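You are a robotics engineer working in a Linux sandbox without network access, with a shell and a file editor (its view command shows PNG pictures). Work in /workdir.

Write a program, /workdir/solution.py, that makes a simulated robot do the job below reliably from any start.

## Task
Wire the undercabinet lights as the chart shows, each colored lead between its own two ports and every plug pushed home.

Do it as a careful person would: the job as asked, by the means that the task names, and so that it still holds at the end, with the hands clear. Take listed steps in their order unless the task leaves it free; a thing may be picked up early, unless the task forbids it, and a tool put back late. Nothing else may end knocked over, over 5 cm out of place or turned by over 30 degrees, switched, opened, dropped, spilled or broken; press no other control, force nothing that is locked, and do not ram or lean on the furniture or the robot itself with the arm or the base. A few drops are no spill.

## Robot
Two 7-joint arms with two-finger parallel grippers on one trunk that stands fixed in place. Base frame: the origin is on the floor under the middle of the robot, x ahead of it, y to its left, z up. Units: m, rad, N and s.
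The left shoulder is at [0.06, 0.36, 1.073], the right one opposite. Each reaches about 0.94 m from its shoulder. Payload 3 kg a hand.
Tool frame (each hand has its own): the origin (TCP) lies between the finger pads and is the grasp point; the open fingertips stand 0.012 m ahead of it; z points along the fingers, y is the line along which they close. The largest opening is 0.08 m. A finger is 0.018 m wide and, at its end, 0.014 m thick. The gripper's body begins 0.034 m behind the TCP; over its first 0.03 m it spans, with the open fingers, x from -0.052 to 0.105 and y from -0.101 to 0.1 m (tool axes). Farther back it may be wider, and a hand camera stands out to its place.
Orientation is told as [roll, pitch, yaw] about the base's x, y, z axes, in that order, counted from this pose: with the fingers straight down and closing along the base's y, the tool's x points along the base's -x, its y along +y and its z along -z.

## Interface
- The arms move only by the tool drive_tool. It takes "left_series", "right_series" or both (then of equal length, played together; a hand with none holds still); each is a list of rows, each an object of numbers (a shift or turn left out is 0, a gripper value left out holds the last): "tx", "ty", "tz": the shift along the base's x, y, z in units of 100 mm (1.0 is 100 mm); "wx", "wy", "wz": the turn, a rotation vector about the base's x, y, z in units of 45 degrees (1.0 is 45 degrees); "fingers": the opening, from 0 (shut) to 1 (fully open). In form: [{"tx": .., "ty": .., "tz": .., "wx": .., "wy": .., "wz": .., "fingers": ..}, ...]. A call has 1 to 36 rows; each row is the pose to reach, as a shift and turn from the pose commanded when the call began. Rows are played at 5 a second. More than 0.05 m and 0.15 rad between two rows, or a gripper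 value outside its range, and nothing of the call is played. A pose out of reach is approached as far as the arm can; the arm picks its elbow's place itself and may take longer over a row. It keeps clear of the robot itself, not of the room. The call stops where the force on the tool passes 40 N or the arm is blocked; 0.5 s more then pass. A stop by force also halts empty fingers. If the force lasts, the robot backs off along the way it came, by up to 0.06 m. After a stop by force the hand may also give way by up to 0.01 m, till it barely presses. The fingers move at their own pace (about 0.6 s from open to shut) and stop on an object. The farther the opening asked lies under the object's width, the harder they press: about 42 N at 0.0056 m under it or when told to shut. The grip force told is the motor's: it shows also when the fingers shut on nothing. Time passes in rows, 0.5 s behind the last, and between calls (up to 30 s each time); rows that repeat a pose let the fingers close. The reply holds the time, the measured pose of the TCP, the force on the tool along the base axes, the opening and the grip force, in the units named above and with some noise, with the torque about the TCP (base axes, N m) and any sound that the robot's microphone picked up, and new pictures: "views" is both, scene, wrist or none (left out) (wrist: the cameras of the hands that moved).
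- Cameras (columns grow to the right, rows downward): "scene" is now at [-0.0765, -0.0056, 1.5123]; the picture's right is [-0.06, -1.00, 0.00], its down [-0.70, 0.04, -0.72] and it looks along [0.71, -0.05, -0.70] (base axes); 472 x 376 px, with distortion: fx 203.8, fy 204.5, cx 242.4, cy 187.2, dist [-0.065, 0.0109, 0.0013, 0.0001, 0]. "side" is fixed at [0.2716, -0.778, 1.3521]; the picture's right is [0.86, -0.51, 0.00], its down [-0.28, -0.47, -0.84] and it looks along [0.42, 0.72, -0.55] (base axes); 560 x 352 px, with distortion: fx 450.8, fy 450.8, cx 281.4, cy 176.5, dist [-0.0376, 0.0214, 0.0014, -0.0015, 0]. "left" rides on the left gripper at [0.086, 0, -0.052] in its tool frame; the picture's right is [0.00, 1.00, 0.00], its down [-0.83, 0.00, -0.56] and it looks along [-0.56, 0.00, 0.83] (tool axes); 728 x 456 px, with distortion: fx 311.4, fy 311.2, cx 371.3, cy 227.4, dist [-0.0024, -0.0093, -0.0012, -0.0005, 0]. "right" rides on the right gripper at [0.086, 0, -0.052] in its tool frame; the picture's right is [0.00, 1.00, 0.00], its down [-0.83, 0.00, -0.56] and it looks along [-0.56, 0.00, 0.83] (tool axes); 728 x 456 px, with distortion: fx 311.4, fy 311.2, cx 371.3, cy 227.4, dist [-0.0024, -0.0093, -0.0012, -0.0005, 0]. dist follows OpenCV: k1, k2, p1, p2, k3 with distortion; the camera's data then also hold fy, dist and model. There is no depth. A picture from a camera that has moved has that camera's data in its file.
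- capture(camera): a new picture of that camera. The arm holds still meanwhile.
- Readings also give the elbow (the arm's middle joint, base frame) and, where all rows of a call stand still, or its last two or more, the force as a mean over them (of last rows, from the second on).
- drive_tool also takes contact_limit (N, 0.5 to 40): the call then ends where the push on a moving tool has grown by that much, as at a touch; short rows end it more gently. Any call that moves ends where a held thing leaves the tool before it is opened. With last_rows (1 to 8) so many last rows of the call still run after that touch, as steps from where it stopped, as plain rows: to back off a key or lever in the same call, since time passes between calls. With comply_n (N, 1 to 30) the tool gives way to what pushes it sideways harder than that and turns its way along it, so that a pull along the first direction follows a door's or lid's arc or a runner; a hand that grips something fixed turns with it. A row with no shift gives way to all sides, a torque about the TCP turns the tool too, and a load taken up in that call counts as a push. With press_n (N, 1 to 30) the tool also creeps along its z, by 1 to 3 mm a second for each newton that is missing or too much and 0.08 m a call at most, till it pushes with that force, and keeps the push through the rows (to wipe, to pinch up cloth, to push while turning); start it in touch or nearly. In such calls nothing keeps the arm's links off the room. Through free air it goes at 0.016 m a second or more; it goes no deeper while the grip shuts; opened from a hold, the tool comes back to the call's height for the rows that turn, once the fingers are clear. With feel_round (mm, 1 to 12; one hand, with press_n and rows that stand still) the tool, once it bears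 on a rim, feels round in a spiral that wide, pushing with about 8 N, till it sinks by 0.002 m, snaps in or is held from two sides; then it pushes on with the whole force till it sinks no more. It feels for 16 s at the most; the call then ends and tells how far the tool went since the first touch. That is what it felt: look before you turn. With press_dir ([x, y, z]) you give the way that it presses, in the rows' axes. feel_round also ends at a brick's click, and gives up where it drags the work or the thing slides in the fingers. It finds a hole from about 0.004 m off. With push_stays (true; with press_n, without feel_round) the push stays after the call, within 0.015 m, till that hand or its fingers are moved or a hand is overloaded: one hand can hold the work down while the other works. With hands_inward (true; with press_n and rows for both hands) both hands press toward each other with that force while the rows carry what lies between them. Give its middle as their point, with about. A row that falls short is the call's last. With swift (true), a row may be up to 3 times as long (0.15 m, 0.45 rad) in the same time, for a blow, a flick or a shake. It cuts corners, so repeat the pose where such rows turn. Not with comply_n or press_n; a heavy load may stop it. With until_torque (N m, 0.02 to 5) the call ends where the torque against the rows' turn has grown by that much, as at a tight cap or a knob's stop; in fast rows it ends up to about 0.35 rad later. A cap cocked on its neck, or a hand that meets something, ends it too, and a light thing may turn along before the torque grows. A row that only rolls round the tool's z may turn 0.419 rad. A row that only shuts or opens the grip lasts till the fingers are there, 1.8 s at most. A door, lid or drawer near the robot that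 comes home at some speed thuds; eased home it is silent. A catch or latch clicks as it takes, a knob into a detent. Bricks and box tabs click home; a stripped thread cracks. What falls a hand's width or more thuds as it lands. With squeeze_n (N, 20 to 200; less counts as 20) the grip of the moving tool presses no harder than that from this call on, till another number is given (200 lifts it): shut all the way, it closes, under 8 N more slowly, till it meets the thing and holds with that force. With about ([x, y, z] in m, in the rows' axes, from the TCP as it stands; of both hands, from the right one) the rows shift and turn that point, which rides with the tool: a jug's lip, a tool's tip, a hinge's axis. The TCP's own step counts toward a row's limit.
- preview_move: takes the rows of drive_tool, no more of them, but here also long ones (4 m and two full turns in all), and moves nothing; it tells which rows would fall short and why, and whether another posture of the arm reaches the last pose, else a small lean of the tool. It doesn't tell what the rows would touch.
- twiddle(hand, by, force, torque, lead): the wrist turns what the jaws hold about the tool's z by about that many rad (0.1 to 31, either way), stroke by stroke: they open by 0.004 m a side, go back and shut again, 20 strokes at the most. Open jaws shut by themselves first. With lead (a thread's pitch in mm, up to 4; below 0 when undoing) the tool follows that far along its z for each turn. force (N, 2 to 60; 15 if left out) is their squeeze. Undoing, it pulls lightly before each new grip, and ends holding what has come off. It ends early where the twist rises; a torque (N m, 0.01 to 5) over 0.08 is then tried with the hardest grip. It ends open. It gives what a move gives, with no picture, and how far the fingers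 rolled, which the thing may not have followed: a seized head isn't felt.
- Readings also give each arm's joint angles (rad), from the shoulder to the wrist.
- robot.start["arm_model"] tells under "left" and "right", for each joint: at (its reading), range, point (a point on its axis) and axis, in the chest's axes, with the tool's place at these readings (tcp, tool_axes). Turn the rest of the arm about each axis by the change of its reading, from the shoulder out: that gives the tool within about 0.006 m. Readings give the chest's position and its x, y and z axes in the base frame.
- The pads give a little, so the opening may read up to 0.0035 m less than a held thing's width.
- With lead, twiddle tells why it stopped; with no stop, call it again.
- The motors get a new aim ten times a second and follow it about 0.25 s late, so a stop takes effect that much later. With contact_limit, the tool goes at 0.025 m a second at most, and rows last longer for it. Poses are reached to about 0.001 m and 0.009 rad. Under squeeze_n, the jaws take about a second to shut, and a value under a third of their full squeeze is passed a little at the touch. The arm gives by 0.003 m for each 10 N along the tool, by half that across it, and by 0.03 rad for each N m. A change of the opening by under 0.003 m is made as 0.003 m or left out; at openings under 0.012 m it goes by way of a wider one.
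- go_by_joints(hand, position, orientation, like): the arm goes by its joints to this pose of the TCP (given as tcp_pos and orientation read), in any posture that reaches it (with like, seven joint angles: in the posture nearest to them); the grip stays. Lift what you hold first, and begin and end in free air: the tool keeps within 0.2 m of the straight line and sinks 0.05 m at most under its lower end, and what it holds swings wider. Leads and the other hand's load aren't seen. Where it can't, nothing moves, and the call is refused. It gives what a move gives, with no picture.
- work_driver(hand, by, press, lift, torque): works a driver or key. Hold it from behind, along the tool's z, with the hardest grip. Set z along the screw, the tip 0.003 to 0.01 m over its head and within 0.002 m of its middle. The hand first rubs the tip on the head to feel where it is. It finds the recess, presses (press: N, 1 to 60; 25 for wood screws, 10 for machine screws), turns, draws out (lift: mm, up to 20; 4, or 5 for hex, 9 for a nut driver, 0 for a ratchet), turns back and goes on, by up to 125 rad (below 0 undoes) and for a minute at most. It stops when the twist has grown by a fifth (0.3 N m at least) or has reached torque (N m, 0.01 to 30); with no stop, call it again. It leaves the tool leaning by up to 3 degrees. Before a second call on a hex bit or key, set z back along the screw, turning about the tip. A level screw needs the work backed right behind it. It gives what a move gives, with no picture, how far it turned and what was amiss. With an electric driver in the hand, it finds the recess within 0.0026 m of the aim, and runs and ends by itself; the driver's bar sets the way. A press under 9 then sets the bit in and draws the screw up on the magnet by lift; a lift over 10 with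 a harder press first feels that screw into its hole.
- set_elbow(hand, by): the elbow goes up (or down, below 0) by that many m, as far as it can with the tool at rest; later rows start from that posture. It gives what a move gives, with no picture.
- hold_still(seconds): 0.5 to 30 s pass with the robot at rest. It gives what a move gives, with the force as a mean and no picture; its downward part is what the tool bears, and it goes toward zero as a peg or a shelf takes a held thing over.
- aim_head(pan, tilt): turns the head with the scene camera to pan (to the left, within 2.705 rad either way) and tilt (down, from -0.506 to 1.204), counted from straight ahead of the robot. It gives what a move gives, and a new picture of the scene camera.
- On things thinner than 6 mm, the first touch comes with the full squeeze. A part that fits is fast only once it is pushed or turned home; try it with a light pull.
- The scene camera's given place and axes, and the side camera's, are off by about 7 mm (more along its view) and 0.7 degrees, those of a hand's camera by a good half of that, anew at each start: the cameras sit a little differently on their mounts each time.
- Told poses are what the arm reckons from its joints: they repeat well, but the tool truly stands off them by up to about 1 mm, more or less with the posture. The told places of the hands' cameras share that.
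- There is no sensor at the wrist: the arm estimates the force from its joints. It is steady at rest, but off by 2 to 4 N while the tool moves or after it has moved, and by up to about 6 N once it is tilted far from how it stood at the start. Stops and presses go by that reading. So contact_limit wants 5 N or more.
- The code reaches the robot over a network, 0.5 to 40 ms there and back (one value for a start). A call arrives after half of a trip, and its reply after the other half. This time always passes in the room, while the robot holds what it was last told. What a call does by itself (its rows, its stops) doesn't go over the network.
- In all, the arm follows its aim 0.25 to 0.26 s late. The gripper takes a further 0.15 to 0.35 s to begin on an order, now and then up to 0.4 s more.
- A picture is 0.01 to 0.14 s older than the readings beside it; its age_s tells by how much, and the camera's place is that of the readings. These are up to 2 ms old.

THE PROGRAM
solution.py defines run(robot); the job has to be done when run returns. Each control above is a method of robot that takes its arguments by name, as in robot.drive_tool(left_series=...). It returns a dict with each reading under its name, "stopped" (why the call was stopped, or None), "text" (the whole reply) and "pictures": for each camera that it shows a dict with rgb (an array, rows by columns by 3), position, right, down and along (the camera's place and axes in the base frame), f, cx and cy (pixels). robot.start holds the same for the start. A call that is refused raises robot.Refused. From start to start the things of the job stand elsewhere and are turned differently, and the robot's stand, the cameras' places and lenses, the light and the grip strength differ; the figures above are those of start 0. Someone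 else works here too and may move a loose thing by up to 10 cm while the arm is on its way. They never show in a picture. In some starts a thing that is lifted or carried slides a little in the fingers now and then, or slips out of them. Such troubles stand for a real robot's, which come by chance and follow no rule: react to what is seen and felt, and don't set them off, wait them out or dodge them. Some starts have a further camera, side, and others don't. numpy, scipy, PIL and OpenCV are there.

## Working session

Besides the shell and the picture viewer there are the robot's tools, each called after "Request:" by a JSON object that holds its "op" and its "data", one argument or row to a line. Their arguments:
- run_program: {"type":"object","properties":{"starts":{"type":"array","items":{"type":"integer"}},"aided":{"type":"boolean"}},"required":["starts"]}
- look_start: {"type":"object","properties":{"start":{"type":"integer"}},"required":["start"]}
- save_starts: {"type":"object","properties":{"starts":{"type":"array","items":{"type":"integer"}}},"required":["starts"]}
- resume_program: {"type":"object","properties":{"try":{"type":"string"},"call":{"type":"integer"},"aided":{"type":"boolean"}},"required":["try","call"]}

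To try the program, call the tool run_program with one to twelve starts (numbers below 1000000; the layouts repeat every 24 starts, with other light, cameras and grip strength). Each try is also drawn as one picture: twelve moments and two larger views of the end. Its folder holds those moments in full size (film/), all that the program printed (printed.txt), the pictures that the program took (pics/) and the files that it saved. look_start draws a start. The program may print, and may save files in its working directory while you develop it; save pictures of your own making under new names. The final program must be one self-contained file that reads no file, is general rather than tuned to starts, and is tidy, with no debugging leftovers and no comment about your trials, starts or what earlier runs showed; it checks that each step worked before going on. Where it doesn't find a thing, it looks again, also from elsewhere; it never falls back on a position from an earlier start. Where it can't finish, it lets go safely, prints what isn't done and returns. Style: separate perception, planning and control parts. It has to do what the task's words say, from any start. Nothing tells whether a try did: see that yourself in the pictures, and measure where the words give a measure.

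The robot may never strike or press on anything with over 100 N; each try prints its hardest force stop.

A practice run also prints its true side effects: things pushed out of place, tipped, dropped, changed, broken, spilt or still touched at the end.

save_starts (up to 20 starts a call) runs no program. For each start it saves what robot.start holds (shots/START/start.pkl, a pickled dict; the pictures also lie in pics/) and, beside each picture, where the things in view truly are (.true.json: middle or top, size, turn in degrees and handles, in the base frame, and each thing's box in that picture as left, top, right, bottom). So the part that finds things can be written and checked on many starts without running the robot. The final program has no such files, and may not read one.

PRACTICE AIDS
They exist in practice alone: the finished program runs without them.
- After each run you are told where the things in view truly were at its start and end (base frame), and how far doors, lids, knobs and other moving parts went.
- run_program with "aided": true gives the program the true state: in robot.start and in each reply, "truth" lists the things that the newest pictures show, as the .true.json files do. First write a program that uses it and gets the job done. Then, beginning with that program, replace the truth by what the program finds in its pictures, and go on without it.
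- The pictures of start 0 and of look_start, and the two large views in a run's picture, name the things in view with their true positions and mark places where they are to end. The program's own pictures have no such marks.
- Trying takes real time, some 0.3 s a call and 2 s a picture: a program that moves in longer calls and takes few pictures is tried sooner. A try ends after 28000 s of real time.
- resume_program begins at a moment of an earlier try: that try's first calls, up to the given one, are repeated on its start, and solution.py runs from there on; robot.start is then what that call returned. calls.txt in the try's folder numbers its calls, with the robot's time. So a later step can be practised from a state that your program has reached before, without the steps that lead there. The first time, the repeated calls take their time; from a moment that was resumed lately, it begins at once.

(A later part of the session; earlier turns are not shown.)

View /workdir/v/a.png

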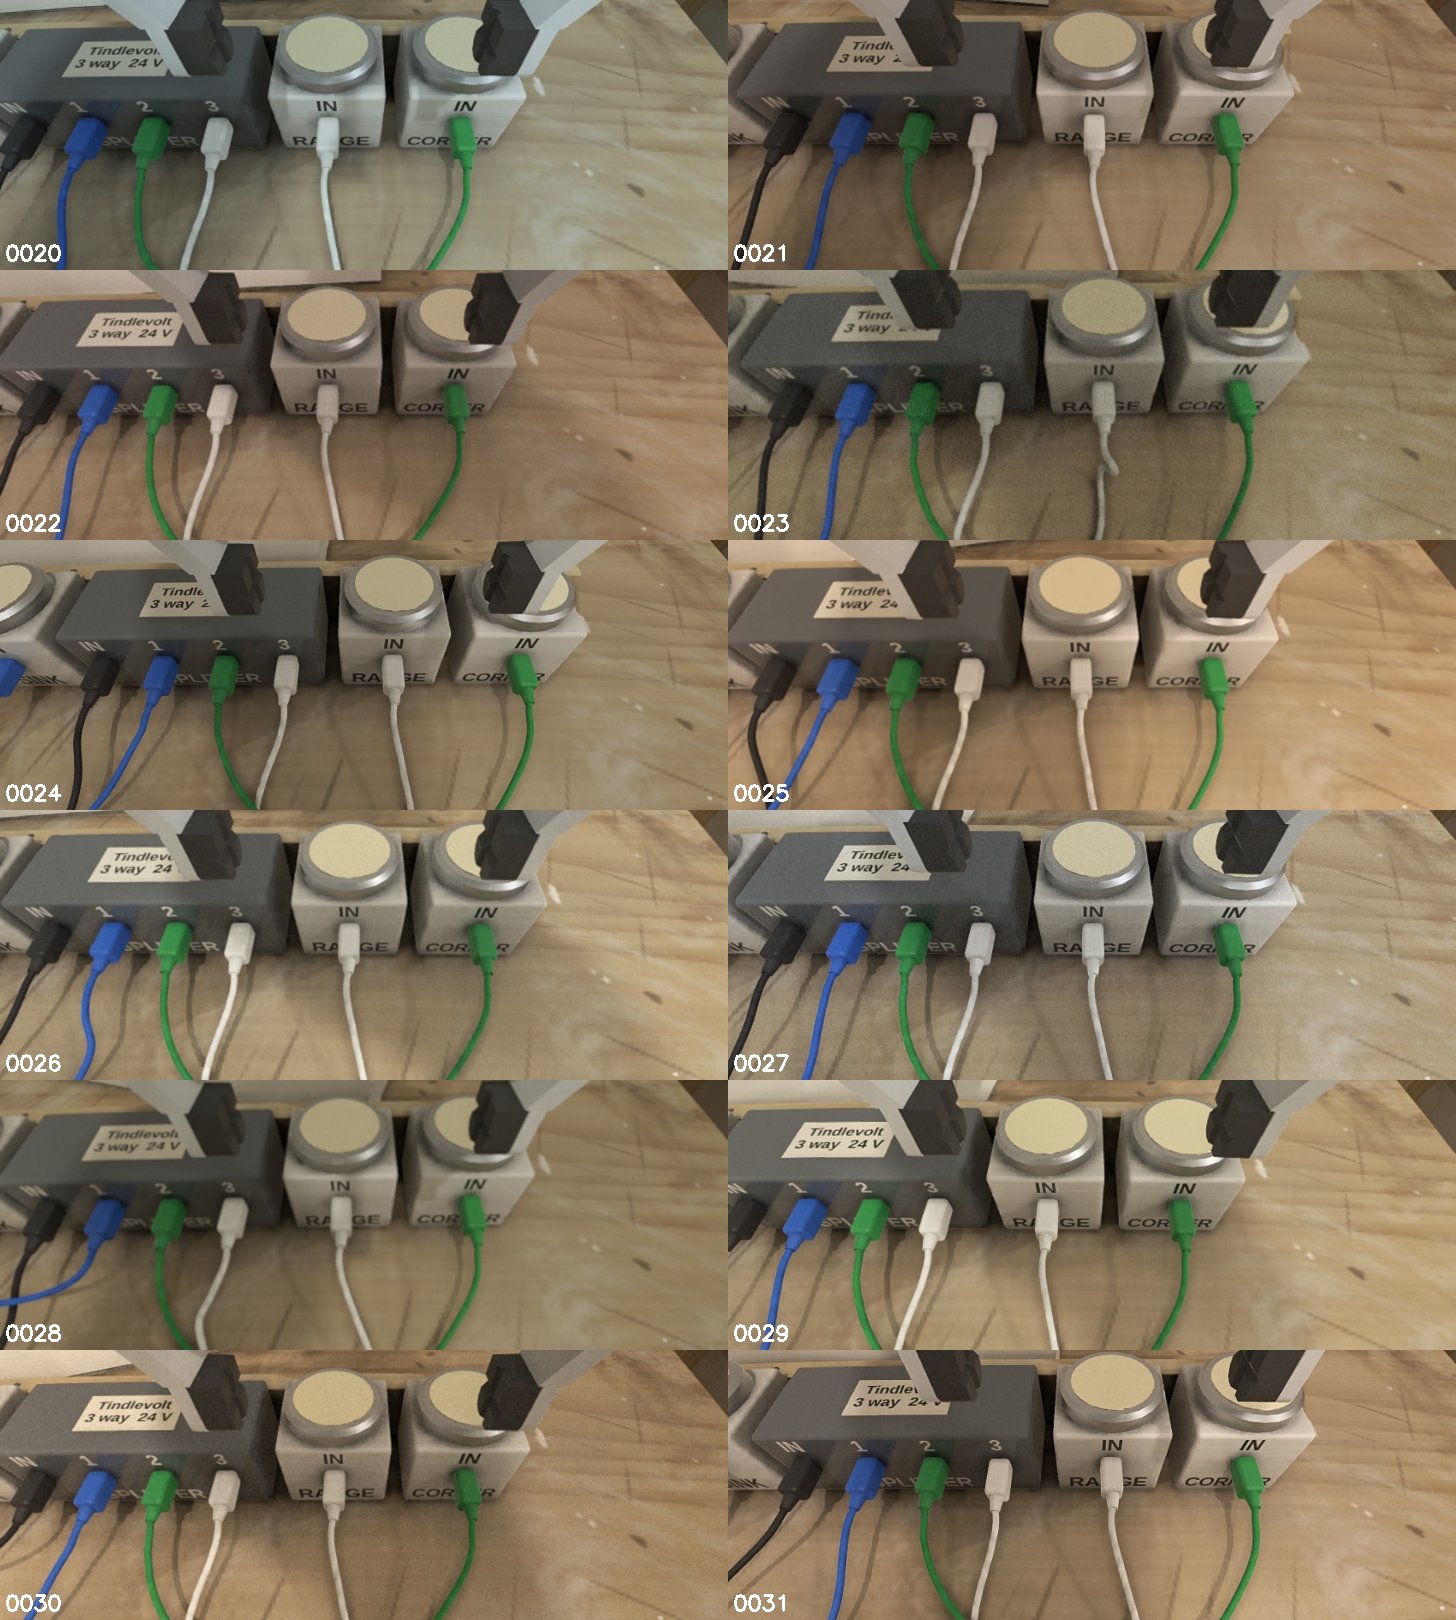

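Request:
{"op": "run_program", "data": {
  "starts": [11016,11017,11018,11019,11020,11021,11022,11023,11024,11025,11026,11027]
}}

```text
start 11016: the program ran to its end; ended at 506 s after 232 calls; force stops 0; side effects: none; picture: runs/061_start11016/film.png
truly, at the start (base frame, m): yellow lead middle [0.532, 0.249, 0.74]; yellow plug middle [0.628, 0.227, 0.747], turned -119.0 degrees; yellow plug middle [0.601, 0.179, 0.747], turned -119.0 degrees; red lead middle [0.562, 0.1, 0.742]; red plug middle [0.658, 0.126, 0.747], turned -91.0 degrees; red plug middle [0.657, 0.07, 0.747], turned -91.0 degrees; blue lead middle [0.663, -0.023, 0.743]; blue plug middle [0.752, 0.021, 0.747], turned -80.0 degrees; blue plug middle [0.762, -0.034, 0.747], turned -80.0 degrees; black lead middle [0.659, -0.168, 0.743]; black plug middle [0.743, -0.116, 0.747], turned -74.0 degrees; black plug middle [0.758, -0.17, 0.747], turned -74.0 degrees; white lead middle [0.688, -0.334, 0.743]; white plug middle [0.75, -0.252, 0.747], turned -58.0 degrees; white plug middle [0.779, -0.299, 0.747], turned -58.0 degrees; green lead middle [0.534, -0.31, 0.741]
truly, at the end (base frame, m): yellow lead middle [0.709, 0.101, 0.759]; yellow plug middle [0.785, 0.045, 0.774], turned -91.0 degrees; yellow plug middle [0.786, 0.155, 0.774], turned -90.0 degrees; red lead middle [0.694, 0.158, 0.757]; red plug middle [0.786, 0.225, 0.775], turned -90.0 degrees; red plug middle [0.786, 0.09, 0.775], turned -90.0 degrees; blue lead middle [0.693, -0.138, 0.757]; blue plug middle [0.786, -0.078, 0.775], turned -90.0 degrees; blue plug middle [0.786, -0.199, 0.775], turned -90.0 degrees; black lead middle [0.695, -0.078, 0.758]; black plug middle [0.786, 0.0, 0.775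], turned -90.0 degrees; black plug middle [0.785, -0.154, 0.775], turned -90.0 degrees; white lead middle [0.691, -0.335, 0.757]; white plug middle [0.785, -0.289, 0.774], turned -90.0 degrees; white plug middle [0.785, -0.364, 0.775], turned -90.0 degrees; green lead middle [0.703, -0.351, 0.763]
All plugs are home.

start 11017: the program ran to its end; ended at 539 s after 255 calls; force stops 1, the hardest at 40 N; side effects: none; picture: runs/061_start11017/film.png
truly, at the start (base frame, m): yellow lead middle [0.644, 0.245, 0.743]; yellow plug middle [0.74, 0.22, 0.747], turned -121.0 degrees; yellow plug middle [0.711, 0.172, 0.747], turned -121.0 degrees; red lead middle [0.631, 0.096, 0.743]; red plug middle [0.725, 0.128, 0.747], turned -88.0 degrees; red plug middle [0.727, 0.072, 0.747], turned -88.0 degrees; blue lead middle [0.656, -0.032, 0.744]; blue plug middle [0.757, 0.002, 0.747], turned -87.0 degrees; blue plug middle [0.745, -0.052, 0.747], turned -82.0 degrees; black lead middle [0.641, -0.118, 0.745]; black plug middle [0.734, -0.104, 0.747], turned -100.0 degrees; black plug middle [0.736, -0.155, 0.747], turned -96.0 degrees; white lead middle [0.609, -0.256, 0.743]; white plug middle [0.704, -0.228, 0.747], turned -89.0 degrees; white plug middle [0.705, -0.284, 0.747], turned -90.0 degrees; green lead middle [0.621, -0.377, 0.743]
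truly, at the end (base frame, m): yellow lead middle [0.693, 0.103, 0.756]; yellow plug middle [0.786, 0.155, 0.775], turned -90.0 degrees; yellow plug middle [0.786, 0.045, 0.775], turned -91.0 degrees; red lead middle [0.698, 0.142, 0.757]; red plug middle [0.786, 0.225, 0.775], turned -90.0 degrees; red plug middle [0.786, 0.09, 0.775], turned -90.0 degrees; blue lead middle [0.693, -0.138, 0.758]; blue plug middle [0.786, -0.078, 0.775], turned -90.0 degrees; blue plug middle [0.786, -0.199, 0.775], turned -90.0 degrees; black lead middle [0.696, -0.078, 0.756]; black plug middle [0.786, 0.0, 0.775], turned -90.0 degrees; black plug middle [0.786, -0.154, 0.775], turned -90.0 degrees; white lead middle [0.692, -0.326, 0.757]; white plug middle [0.786, -0.289, 0.775], turned -90.0 degrees; white plug middle [0.786, -0.364, 0.775], turned -90.0 degrees; green lead middle [0.704, -0.347, 0.762]
All plugs are home. On the way: the fingers do not hold the plug (1).

start 11018: the program ran to its end; ended at 560 s after 250 calls; force stops 2, the hardest at 47 N; side effects: none; picture: runs/061_start11018/film.png
truly, at the start (base frame, m): yellow lead middle [0.606, 0.381, 0.743]; yellow plug middle [0.703, 0.395, 0.747], turned -98.0 degrees; yellow plug middle [0.695, 0.339, 0.747], turned -98.0 degrees; red lead middle [0.65, 0.297, 0.743]; red plug middle [0.753, 0.286, 0.747], turned -126.0 degrees; red plug middle [0.721, 0.241, 0.747], turned -126.0 degrees; blue lead middle [0.55, 0.104, 0.742]; blue plug middle [0.646, 0.131, 0.747], turned -91.0 degrees; blue plug middle [0.645, 0.075, 0.747], turned -91.0 degrees; black lead middle [0.624, -0.024, 0.743]; black plug middle [0.707, 0.03, 0.747], turned -73.0 degrees; black plug middle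 [0.723, -0.024, 0.747], turned -73.0 degrees; white lead middle [0.585, -0.122, 0.743]; white plug middle [0.679, -0.091, 0.747], turned -89.0 degrees; white plug middle [0.681, -0.147, 0.747], turned -89.0 degrees; green lead middle [0.575, -0.28, 0.743]
truly, at the end (base frame, m): yellow lead middle [0.694, 0.251, 0.756]; yellow plug middle [0.786, 0.305, 0.775], turned -90.0 degrees; yellow plug middle [0.786, 0.195, 0.775], turned -91.0 degrees; red lead middle [0.696, 0.293, 0.757]; red plug middle [0.786, 0.375, 0.775], turned -90.0 degrees; red plug middle [0.786, 0.24, 0.775], turned -90.0 degrees; blue lead middle [0.693, 0.012, 0.757]; blue plug middle [0.786, 0.072, 0.775], turned -90.0 degrees; blue plug middle [0.786, -0.049, 0.775], turned -91.0 degrees; black lead middle [0.695, 0.071, 0.758]; black plug middle [0.786, 0.15, 0.775], turned -90.0 degrees; black plug middle [0.786, -0.004, 0.775], turned -90.0 degrees; white lead middle [0.692, -0.177, 0.757]; white plug middle [0.786, -0.139, 0.775], turned -90.0 degrees; white plug middle [0.786, -0.214, 0.775], turned -90.0 degrees; green lead middle [0.703, -0.2, 0.763]
All plugs are home.

start 11019: the program ran to its end; ended at 552 s after 256 calls; force stops 0; side effects: none; picture: runs/061_start11019/film.png
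truly, at the start (base frame, m): yellow lead middle [0.637, 0.163, 0.743]; yellow plug middle [0.716, 0.222, 0.747], turned -69.0 degrees; yellow plug middle [0.736, 0.17, 0.747], turned -69.0 degrees; red lead middle [0.651, 0.084, 0.744]; red plug middle [0.747, 0.055, 0.747], turned -123.0 degrees; red plug middle [0.715, 0.009, 0.747], turned -123.0 degrees; blue lead middle [0.584, -0.116, 0.743]; blue plug middle [0.673, -0.062, 0.747], turned -70.0 degrees; blue plug middle [0.682, -0.13, 0.747], turned -82.0 degrees; black lead middle [0.659, -0.186, 0.743]; black plug middle [0.753, -0.155, 0.747], turned -90.0 degrees; black plug middle [0.755, -0.211, 0.747], turned -88.0 degrees; white lead middle [0.662, -0.311, 0.743]; white plug middle [0.747, -0.26, 0.747], turned -75.0 degrees; white plug middle [0.761, -0.314, 0.747], turned -75.0 degrees; green lead middle [0.663, -0.5, 0.743]
truly, at the end (base frame, m): yellow lead middle [0.698, 0.061, 0.761]; yellow plug middle [0.786, 0.105, 0.775], turned -90.0 degrees; yellow plug middle [0.786, -0.005, 0.775], turned -90.0 degrees; red lead middle [0.697, 0.091, 0.757]; red plug middle [0.786, 0.175, 0.775], turned -90.0 degrees; red plug middle [0.786, 0.04, 0.775], turned -91.0 degrees; blue lead middle [0.693, -0.178, 0.759]; blue plug middle [0.786, -0.128, 0.775], turned -90.0 degrees; blue plug middle [0.786, -0.249, 0.775], turned -90.0 degrees; black lead middle [0.707, -0.154, 0.763]; black plug middle [0.786, -0.05, 0.775], turned -90.0 degrees; black plug middle [0.786, -0.204, 0.775], turned -90.0 degrees; white lead middle [0.692, -0.377, 0.757]; white plug middle [0.786, -0.339, 0.775], turned -90.0 degrees; white plug middle [0.786, -0.414, 0.775], turned -90.0 degrees; green lead middle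 [0.703, -0.398, 0.763]
All plugs are home.

start 11020: the program ran to its end; ended at 606 s after 270 calls; force stops 0; side effects: none; picture: runs/061_start11020/film.png
truly, at the start (base frame, m): yellow lead middle [0.601, 0.26, 0.743]; yellow plug middle [0.698, 0.276, 0.747], turned -97.0 degrees; yellow plug middle [0.692, 0.221, 0.747], turned -97.0 degrees; red lead middle [0.648, 0.094, 0.743]; red plug middle [0.716, 0.166, 0.747], turned -60.0 degrees; red plug middle [0.744, 0.118, 0.747], turned -60.0 degrees; blue lead middle [0.558, -0.001, 0.742]; blue plug middle [0.651, 0.031, 0.747], turned -87.0 degrees; blue plug middle [0.654, -0.025, 0.747], turned -87.0 degrees; black lead middle [0.669, -0.061, 0.743]; black plug middle [0.756, 0.0, 0.747], turned -96.0 degrees; black plug middle [0.749, -0.056, 0.747], turned -96.0 degrees; white lead middle [0.634, -0.244, 0.744]; white plug middle [0.736, -0.245, 0.747], turned -106.0 degrees; white plug middle [0.715, -0.3, 0.749], turned -107.0 degrees; green lead middle [0.661, -0.323, 0.743]
truly, at the end (base frame, m): yellow lead middle [0.693, 0.152, 0.757]; yellow plug middle [0.786, 0.205, 0.775], turned -90.0 degrees; yellow plug middle [0.786, 0.095, 0.775], turned -90.0 degrees; red lead middle [0.694, 0.202, 0.757]; red plug middle [0.786, 0.275, 0.774], turned -90.0 degrees; red plug middle [0.786, 0.14, 0.775], turned -90.0 degrees; blue lead middle [0.694, -0.089, 0.757]; blue plug middle [0.786, -0.028, 0.775], turned -90.0 degrees; blue plug middle [0.786, -0.148, 0.775], turned -90.0 degrees; black lead middle [0.756, -0.046, 0.766]; black plug middle [0.786, 0.05, 0.775], turned -89.0 degrees; black plug middle [0.786, -0.103, 0.774], turned -90.0 degrees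; white lead middle [0.692, -0.278, 0.757]; white plug middle [0.786, -0.238, 0.775], turned -90.0 degrees; white plug middle [0.786, -0.314, 0.774], turned -90.0 degrees; green lead middle [0.703, -0.299, 0.763]
All plugs are home. On the way: the plug did not go into its port (1), the lead is caught (1).

start 11021: the program ran to its end; ended at 577 s after 275 calls; force stops 0; side effects: none; picture: runs/061_start11021/film.png
truly, at the start (base frame, m): yellow lead middle [0.55, 0.417, 0.742]; yellow plug middle [0.648, 0.404, 0.747], turned -113.0 degrees; yellow plug middle [0.626, 0.353, 0.747], turned -113.0 degrees; red lead middle [0.6, 0.262, 0.743]; red plug middle [0.692, 0.296, 0.747], turned -85.0 degrees; red plug middle [0.697, 0.241, 0.747], turned -88.0 degrees; blue lead middle [0.639, 0.168, 0.743]; blue plug middle [0.736, 0.145, 0.747], turned -120.0 degrees; blue plug middle [0.708, 0.097, 0.747], turned -120.0 degrees; black lead middle [0.633, -0.04, 0.743]; black plug middle [0.724, 0.001, 0.747], turned -82.0 degrees; black plug middle [0.732, -0.054, 0.747], turned -82.0 degrees; white lead middle [0.628, -0.206, 0.744]; white plug middle [0.71, -0.147, 0.747], turned -73.0 degrees; white plug middle [0.725, -0.201, 0.748], turned -69.0 degrees; green lead middle [0.65, -0.295, 0.745]
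truly, at the end (base frame, m): yellow lead middle [0.693, 0.251, 0.759]; yellow plug middle [0.786, 0.305, 0.775], turned -90.0 degrees; yellow plug middle [0.786, 0.195, 0.775], turned -91.0 degrees; red lead middle [0.694, 0.308, 0.757]; red plug middle [0.786, 0.375, 0.775], turned -90.0 degrees; red plug middle [0.786, 0.24, 0.775], turned -90.0 degrees; blue lead middle [0.694, 0.024, 0.759]; blue plug middle [0.786, 0.072, 0.775], turned -90.0 degrees; blue plug middle [0.786, -0.048, 0.775], turned -91.0 degrees; black lead middle [0.704, 0.049, 0.762]; black plug middle [0.786, 0.15, 0.775], turned -90.0 degrees; black plug middle [0.786, -0.004, 0.775], turned -90.0 degrees; white lead middle [0.713, -0.138, 0.758]; white plug middle [0.786, -0.139, 0.775], turned -90.0 degrees; white plug middle [0.786, -0.214, 0.775], turned -91.0 degrees; green lead middle [0.727, -0.188, 0.77]
All plugs are home.

start 11022: the program ran to its end; ended at 549 s after 258 calls; force stops 2, the hardest at 45 N; side effects: none; picture: runs/061_start11022/film.png
truly, at the start (base frame, m): yellow lead middle [0.584, 0.238, 0.743]; yellow plug middle [0.681, 0.216, 0.747], turned -119.0 degrees; yellow plug middle [0.653, 0.167, 0.747], turned -119.0 degrees; red lead middle [0.578, 0.046, 0.743]; red plug middle [0.672, 0.079, 0.747], turned -87.0 degrees; red plug middle [0.675, 0.023, 0.747], turned -87.0 degrees; blue lead middle [0.641, -0.076, 0.743]; blue plug middle [0.736, -0.047, 0.747], turned -89.0 degrees; blue plug middle [0.736, -0.103, 0.747], turned -89.0 degrees; black lead middle [0.669, -0.199, 0.743]; black plug middle [0.743, -0.146, 0.747], turned -58.0 degrees; black plug middle [0.772, -0.193, 0.747], turned -58.0 degrees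; white lead middle [0.613, -0.276, 0.743]; white plug middle [0.707, -0.246, 0.747], turned -89.0 degrees; white plug middle [0.709, -0.302, 0.747], turned -89.0 degrees; green lead middle [0.606, -0.424, 0.743]
truly, at the end (base frame, m): yellow lead middle [0.692, 0.116, 0.76]; yellow plug middle [0.786, 0.155, 0.775], turned -90.0 degrees; yellow plug middle [0.785, 0.046, 0.775], turned -93.0 degrees; red lead middle [0.693, 0.157, 0.759]; red plug middle [0.786, 0.225, 0.775], turned -90.0 degrees; red plug middle [0.785, 0.09, 0.774], turned -90.0 degrees; blue lead middle [0.695, -0.122, 0.758]; blue plug middle [0.786, -0.078, 0.775], turned -90.0 degrees; blue plug middle [0.786, -0.199, 0.775], turned -90.0 degrees; black lead middle [0.7, -0.094, 0.763]; black plug middle [0.786, -0.001, 0.775], turned -89.0 degrees; black plug middle [0.786, -0.154, 0.775], turned -90.0 degrees; white lead middle [0.692, -0.327, 0.757]; white plug middle [0.786, -0.289, 0.775], turned -90.0 degrees; white plug middle [0.785, -0.364, 0.774], turned -90.0 degrees; green lead middle [0.703, -0.349, 0.763]
All plugs are home. On the way: the lead is caught (1).

start 11023: the program ran to its end; ended at 579 s after 264 calls; force stops 0; side effects: none; picture: runs/061_start11023/film.png
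truly, at the start (base frame, m): yellow lead middle [0.639, 0.239, 0.743]; yellow plug middle [0.735, 0.217, 0.747], turned -119.0 degrees; yellow plug middle [0.708, 0.168, 0.747], turned -119.0 degrees; red lead middle [0.594, 0.055, 0.743]; red plug middle [0.691, 0.08, 0.747], turned -92.0 degrees; red plug middle [0.688, 0.024, 0.747], turned -92.0 degrees; blue lead middle [0.599, -0.151, 0.743]; blue plug middle [0.677, -0.09, 0.747], turned -68.0 degrees; blue plug middle [0.698, -0.142, 0.747], turned -68.0 degrees; black lead middle [0.668, -0.238, 0.743]; black plug middle [0.756, -0.191, 0.747], turned -78.0 degrees; black plug middle [0.767, -0.246, 0.747], turned -78.0 degrees; white lead middle [0.598, -0.261, 0.744]; white plug middle [0.692, -0.295, 0.747], turned -125.0 degrees; white plug middle [0.658, -0.339, 0.747], turned -127.0 degrees; green lead middle [0.618, -0.409, 0.743]
truly, at the end (base frame, m): yellow lead middle [0.693, 0.054, 0.756]; yellow plug middle [0.786, 0.105, 0.775], turned -90.0 degrees; yellow plug middle [0.785, -0.005, 0.774], turned -91.0 degrees; red lead middle [0.694, 0.107, 0.757]; red plug middle [0.786, 0.174, 0.775], turned -88.0 degrees; red plug middle [0.786, 0.04, 0.775], turned -90.0 degrees; blue lead middle [0.697, -0.177, 0.756]; blue plug middle [0.786, -0.128, 0.775], turned -90.0 degrees; blue plug middle [0.786, -0.248, 0.775], turned -90.0 degrees; black lead middle [0.698, -0.139, 0.758]; black plug middle [0.786, -0.05, 0.775], turned -90.0 degrees; black plug middle [0.786, -0.204, 0.775], turned -90.0 degrees; white lead middle [0.692, -0.378, 0.758]; white plug middle [0.786, -0.339, 0.775], turned -90.0 degrees; white plug middle [0.786, -0.414, 0.775], turned -90.0 degrees; green lead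 middle [0.705, -0.399, 0.757]
All plugs are home.

start 11024: the program ran to its end; ended at 518 s after 241 calls; force stops 2, the hardest at 40 N; side effects: none; picture: runs/061_start11024/film.png
truly, at the start (base frame, m): yellow lead middle [0.594, 0.275, 0.743]; yellow plug middle [0.692, 0.277, 0.747], turned -105.0 degrees; yellow plug middle [0.678, 0.223, 0.747], turned -105.0 degrees; red lead middle [0.597, 0.068, 0.743]; red plug middle [0.664, 0.142, 0.747], turned -59.0 degrees; red plug middle [0.693, 0.093, 0.747], turned -58.0 degrees; blue lead middle [0.555, 0.008, 0.744]; blue plug middle [0.65, 0.03, 0.747], turned -97.0 degrees; blue plug middle [0.65, -0.029, 0.747], turned -93.0 degrees; black lead middle [0.595, -0.157, 0.743]; black plug middle [0.679, -0.102, 0.747], turned -73.0 degrees; black plug middle [0.694, -0.156, 0.748], turned -75.0 degrees; white lead middle [0.628, -0.212, 0.744]; white plug middle [0.728, -0.222, 0.747], turned -109.0 degrees; white plug middle [0.706, -0.272, 0.747], turned -112.0 degrees; green lead middle [0.645, -0.384, 0.743]
truly, at the end (base frame, m): yellow lead middle [0.702, 0.131, 0.759]; yellow plug middle [0.786, 0.205, 0.775], turned -90.0 degrees; yellow plug middle [0.785, 0.095, 0.776], turned 0.0 degrees; red lead middle [0.694, 0.207, 0.756]; red plug middle [0.786, 0.275, 0.775], turned -90.0 degrees; red plug middle [0.786, 0.14, 0.775], turned -90.0 degrees; blue lead middle [0.694, -0.07, 0.758]; blue plug middle [0.785, -0.027, 0.775], turned -93.0 degrees; blue plug middle [0.785, -0.148, 0.775], turned -93.0 degrees; black lead middle [0.696, -0.027, 0.758]; black plug middle [0.786, 0.05, 0.775], turned -90.0 degrees; black plug middle [0.786, -0.104,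 0.775], turned -90.0 degrees; white lead middle [0.694, -0.265, 0.757]; white plug middle [0.786, -0.239, 0.775], turned -90.0 degrees; white plug middle [0.786, -0.314, 0.775], turned -91.0 degrees; green lead middle [0.703, -0.299, 0.763]
All plugs are home. On the way: the lead is caught (1).

start 11025: the program ran to its end; ended at 545 s after 241 calls; force stops 1, the hardest at 41 N; side effects: none; picture: runs/061_start11025/film.png
truly, at the start (base frame, m): yellow lead middle [0.66, 0.278, 0.743]; yellow plug middle [0.757, 0.298, 0.747], turned -94.0 degrees; yellow plug middle [0.753, 0.242, 0.747], turned -94.0 degrees; red lead middle [0.551, 0.007, 0.742]; red plug middle [0.648, 0.029, 0.747], turned -94.0 degrees; red plug middle [0.645, -0.028, 0.748], turned -95.0 degrees; blue lead middle [0.642, -0.029, 0.744]; blue plug middle [0.744, 0.002, 0.747], turned -112.0 degrees; blue plug middle [0.723, -0.05, 0.747], turned -112.0 degrees; black lead middle [0.63, -0.219, 0.743]; black plug middle [0.72, -0.175, 0.747], turned -82.0 degrees; black plug middle [0.728, -0.231, 0.747], turned -80.0 degrees; white lead middle [0.625, -0.289, 0.744]; white plug middle [0.718, -0.266, 0.747], turned -95.0 degrees; white plug middle [0.723, -0.322, 0.747], turned -93.0 degrees; green lead middle [0.533, -0.332, 0.741]
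truly, at the end (base frame, m): yellow lead middle [0.693, 0.1, 0.757]; yellow plug middle [0.786, 0.155, 0.775], turned -90.0 degrees; yellow plug middle [0.786, 0.045, 0.775], turned -90.0 degrees; red lead middle [0.694, 0.157, 0.758]; red plug middle [0.786, 0.225, 0.775], turned -90.0 degrees; red plug middle [0.786, 0.09, 0.775], turned -90.0 degrees; blue lead middle [0.697, -0.16, 0.758]; blue plug middle [0.786, -0.078, 0.775], turned -90.0 degrees; blue plug middle [0.786, -0.198, 0.775], turned -90.0 degrees; black lead middle [0.697, -0.081, 0.759]; black plug middle [0.786, 0.0, 0.775], turned -90.0 degrees; black plug middle [0.786, -0.153, 0.775], turned -90.0 degrees; white lead middle [0.693, -0.32, 0.756]; white plug middle [0.786, -0.289, 0.775], turned -90.0 degrees; white plug middle [0.786, -0.364, 0.775], turned -90.0 degrees; green lead middle [0.729, -0.348, 0.766]
All plugs are home.

start 11026: the program ran to its end; ended at 532 s after 248 calls; force stops 0; side effects: none; picture: runs/061_start11026/film.png
truly, at the start (base frame, m): yellow lead middle [0.641, 0.447, 0.743]; yellow plug middle [0.733, 0.411, 0.747], turned -128.0 degrees; yellow plug middle [0.699, 0.367, 0.747], turned -128.0 degrees; red lead middle [0.675, 0.164, 0.743]; red plug middle [0.746, 0.233, 0.747], turned -62.0 degrees; red plug middle [0.772, 0.184, 0.747], turned -62.0 degrees; blue lead middle [0.621, 0.079, 0.744]; blue plug middle [0.694, 0.151, 0.748], turned -59.0 degrees; blue plug middle [0.715, 0.099, 0.747], turned -61.0 degrees; black lead middle [0.622, 0.008, 0.745]; black plug middle [0.721, -0.008, 0.747], turned -114.0 degrees; black plug middle [0.696, -0.056, 0.747], turned -115.0 degrees; white lead middle [0.613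, -0.127, 0.743]; white plug middle [0.71, -0.115, 0.747], turned -97.0 degrees; white plug middle [0.704, -0.17, 0.747], turned -102.0 degrees; green lead middle [0.572, -0.221, 0.743]
truly, at the end (base frame, m): yellow lead middle [0.694, 0.249, 0.758]; yellow plug middle [0.786, 0.305, 0.776], turned -90.0 degrees; yellow plug middle [0.786, 0.195, 0.775], turned -90.0 degrees; red lead middle [0.694, 0.306, 0.757]; red plug middle [0.786, 0.375, 0.775], turned -90.0 degrees; red plug middle [0.786, 0.24, 0.775], turned -90.0 degrees; blue lead middle [0.698, 0.035, 0.763]; blue plug middle [0.786, 0.072, 0.775], turned -90.0 degrees; blue plug middle [0.785, -0.048, 0.775], turned -93.0 degrees; black lead middle [0.697, 0.065, 0.759]; black plug middle [0.786, 0.15, 0.775], turned -90.0 degrees; black plug middle [0.786, -0.004, 0.775], turned -90.0 degrees; white lead middle [0.692, -0.175, 0.757]; white plug middle [0.786, -0.139, 0.775], turned -90.0 degrees; white plug middle [0.786, -0.214, 0.775], turned -90.0 degrees; green lead middle [0.703, -0.199, 0.763]
All plugs are home. On the way: a lead hung on a finger (1), something was heard to fall (1).

start 11027: the program ran to its end; ended at 501 s after 236 calls; force stops 0; side effects: none; picture: runs/061_start11027/film.png
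truly, at the start (base frame, m): yellow lead middle [0.646, 0.23, 0.743]; yellow plug middle [0.745, 0.228, 0.747], turned -107.0 degrees; yellow plug middle [0.729, 0.174, 0.747], turned -107.0 degrees; red lead middle [0.589, 0.112, 0.743]; red plug middle [0.689, 0.11, 0.747], turned -107.0 degrees; red plug middle [0.672, 0.057, 0.747], turned -107.0 degrees; blue lead middle [0.659, -0.073, 0.743]; blue plug middle [0.743, -0.021, 0.747], turned -75.0 degrees; blue plug middle [0.758, -0.075, 0.747], turned -75.0 degrees; black lead middle [0.602, -0.16, 0.743]; black plug middle [0.702, -0.153, 0.747], turned -103.0 degrees; black plug middle [0.689, -0.208, 0.747], turned -103.0 degrees; white lead middle [0.652, -0.262, 0.743]; white plug middle [0.75, -0.247, 0.747], turned -98.0 degrees; white plug middle [0.742, -0.303, 0.747], turned -98.0 degrees; green lead middle [0.671, -0.521, 0.743]
truly, at the end (base frame, m): yellow lead middle [0.695, 0.116, 0.759]; yellow plug middle [0.786, 0.155, 0.775], turned -90.0 degrees; yellow plug middle [0.786, 0.045, 0.775], turned -90.0 degrees; red lead middle [0.697, 0.141, 0.758]; red plug middle [0.786, 0.225, 0.775], turned -89.0 degrees; red plug middle [0.786, 0.09, 0.775], turned -90.0 degrees; blue lead middle [0.694, -0.124, 0.759]; blue plug middle [0.786, -0.078, 0.775], turned -90.0 degrees; blue plug middle [0.786, -0.198, 0.775], turned -90.0 degrees; black lead middle [0.702, -0.098, 0.761]; black plug middle [0.786, 0.0, 0.775], turned -90.0 degrees; black plug middle [0.786, -0.154, 0.775], turned -90.0 degrees; white lead middle [0.692, -0.326, 0.757]; white plug middle [0.786, -0.288, 0.775], turned -90.0 degrees; white plug middle [0.786, -0.364, 0.775], turned -90.0 degrees; green lead middle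 [0.703, -0.348, 0.763]
All plugs are home.
```

```bash
cd /workdir/dev; cmp /workdir/solution.py /workdir/dev/solution_060.py && echo SAME; cat t76.py; python t76.py 061; ls -la /workdir/v/a.png
```

```text
SAME
from lib import *
t=[]
for d in sorted(glob.glob('../runs/%s*'%sys.argv[1])):
    fs=sorted(glob.glob(d+'/pics/*_right.png'),key=lambda f:int(os.path.basename(f).split('_')[0]))
    im=np.array(Image.open(fs[int(sys.argv[2]) if len(sys.argv)>2 else -1]).convert('RGB'))[::-1,::-1][60:330].copy()
    cv2.putText(im,d[-4:],(5,260),0,0.7,(255,255,255),2);t.append(im)
save(grid(t,2))
-rw-r--r-- 1 agent agent 3046236 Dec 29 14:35 /workdir/v/a.png
```

View /workdir/v/a.png

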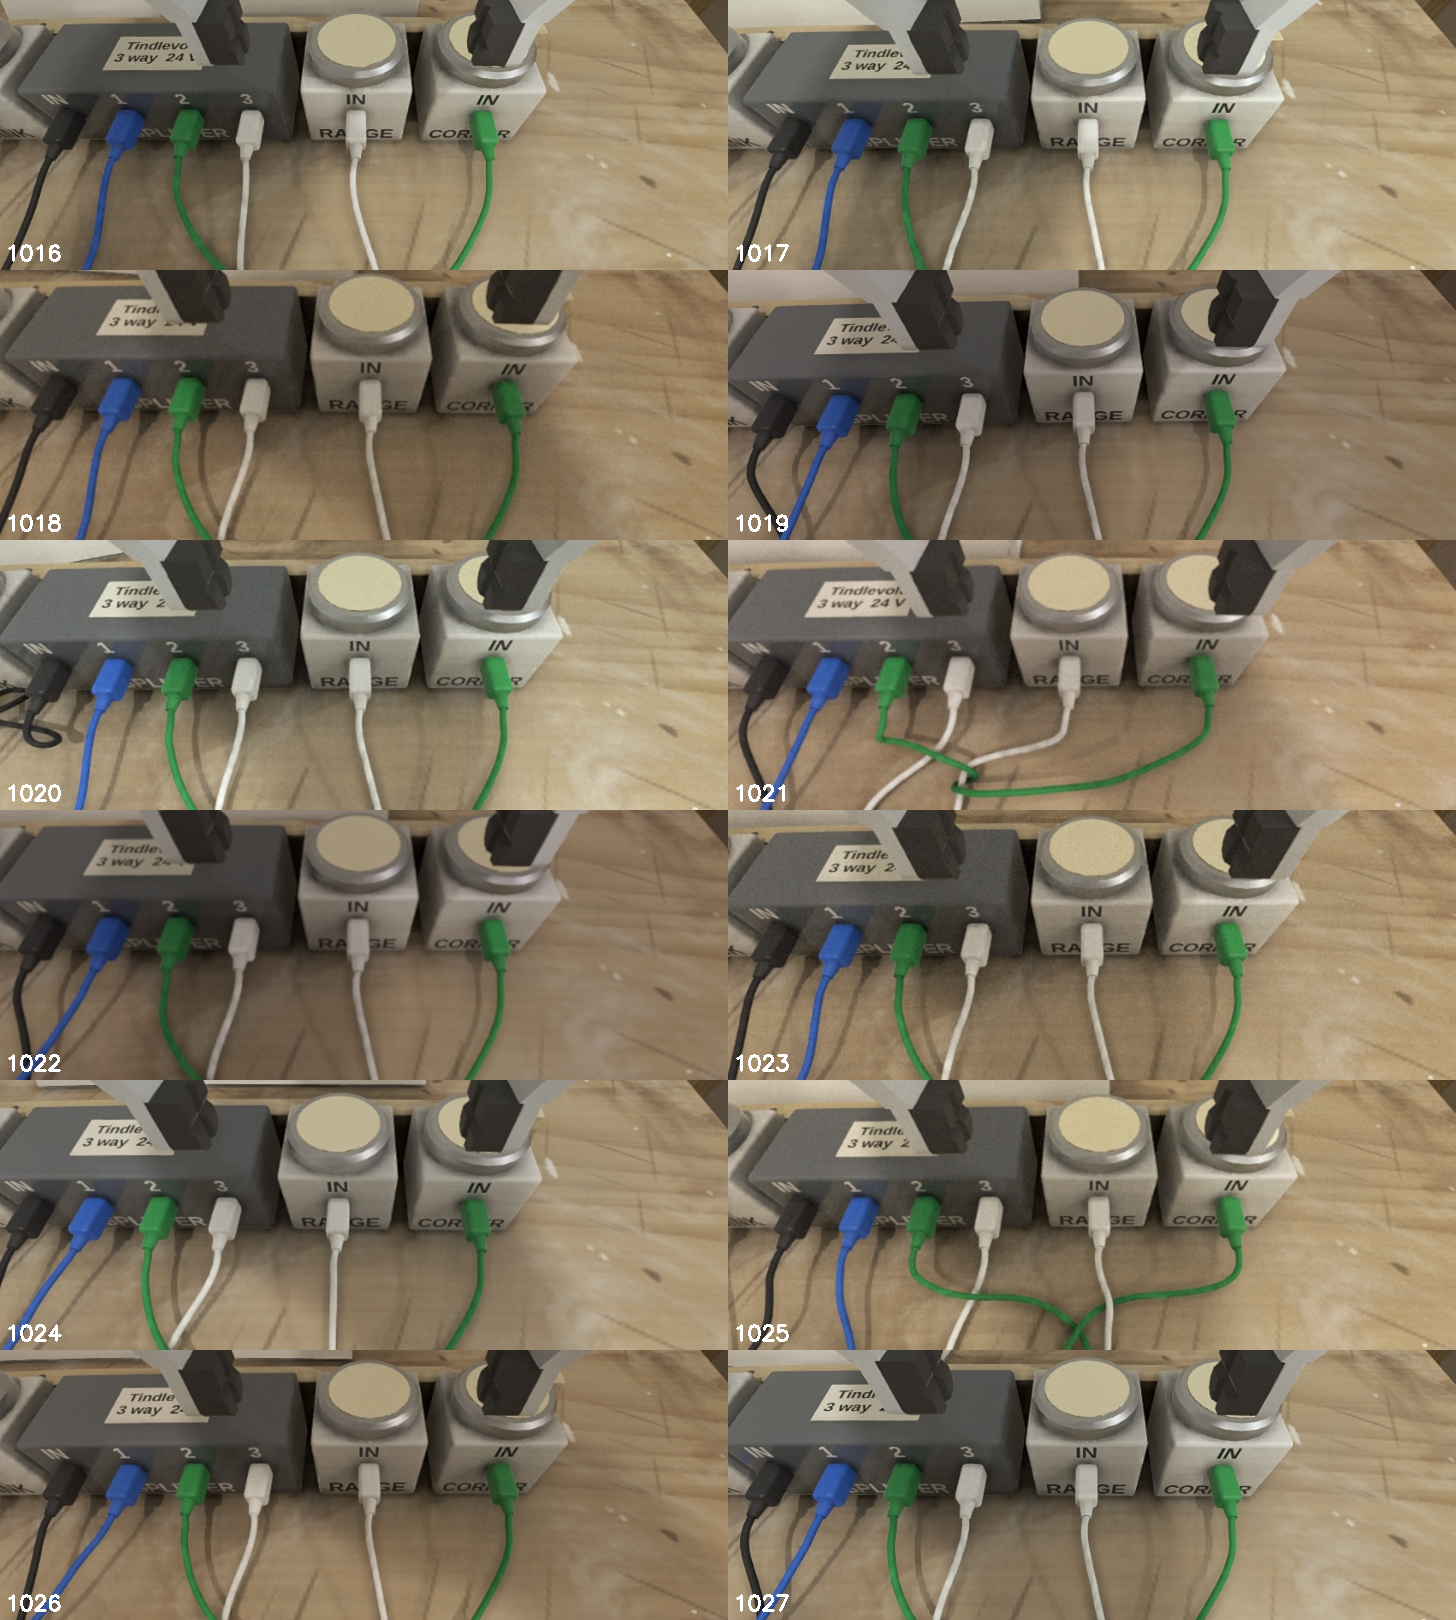

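```bash
cd /workdir; python -m py_compile solution.py && echo COMPILES; grep -nE "\bopen\(|truth|pickle|np\.load|imread|imwrite|\.save\(" solution.py || echo "no file access, no truth"; grep -nE "^(import|from) " solution.py; for d in runs/060* runs/061*; do echo "== $d"; grep -viE "^\s*$" $d/printed.txt | tail -n 30 | cut -c1-170 | grep -iE "caught|did not|moved|harder|hung|hang|fall|not done|done|home" | tail -n 5; done | head -170
```

```text
COMPILES
no file access, no truth
11:import itertools
12:from collections import Counter
13:from dataclasses import dataclass, replace
14:from functools import cache, cached_property
16:import cv2
17:import numpy as np
18:from scipy import ndimage
19:from scipy.optimize import least_squares
20:from scipy.spatial.transform import Rotation
== runs/060_start10020
All plugs are home.
== runs/060_start10021
All plugs are home.
== runs/060_start10022
All plugs are home.
== runs/060_start10023
All plugs are home.
== runs/060_start10024
All plugs are home. On the way: the plug did not go into its port (1).
== runs/060_start10025
All plugs are home.
== runs/060_start10026
All plugs are home. On the way: a lead has moved (1), the lead is caught (1).
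== runs/060_start10027
All plugs are home.
== runs/060_start10028
All plugs are home. On the way: the plug is harder to take than it seemed (1).
== runs/060_start10029
All plugs are home.
== runs/060_start10030
All plugs are home. On the way: the lead is caught (1).
== runs/060_start10031
All plugs are home.
== runs/061_start11016
All plugs are home.
== runs/061_start11017
All plugs are home. On the way: the fingers do not hold the plug (1).
== runs/061_start11018
All plugs are home.
== runs/061_start11019
All plugs are home.
== runs/061_start11020
All plugs are home. On the way: the plug did not go into its port (1), the lead is caught (1).
== runs/061_start11021
All plugs are home.
== runs/061_start11022
All plugs are home. On the way: the lead is caught (1).
== runs/061_start11023
All plugs are home.
== runs/061_start11024
All plugs are home. On the way: the lead is caught (1).
== runs/061_start11025
All plugs are home.
== runs/061_start11026
All plugs are home. On the way: a lead hung on a finger (1), something was heard to fall (1).
== runs/061_start11027
All plugs are home.
```

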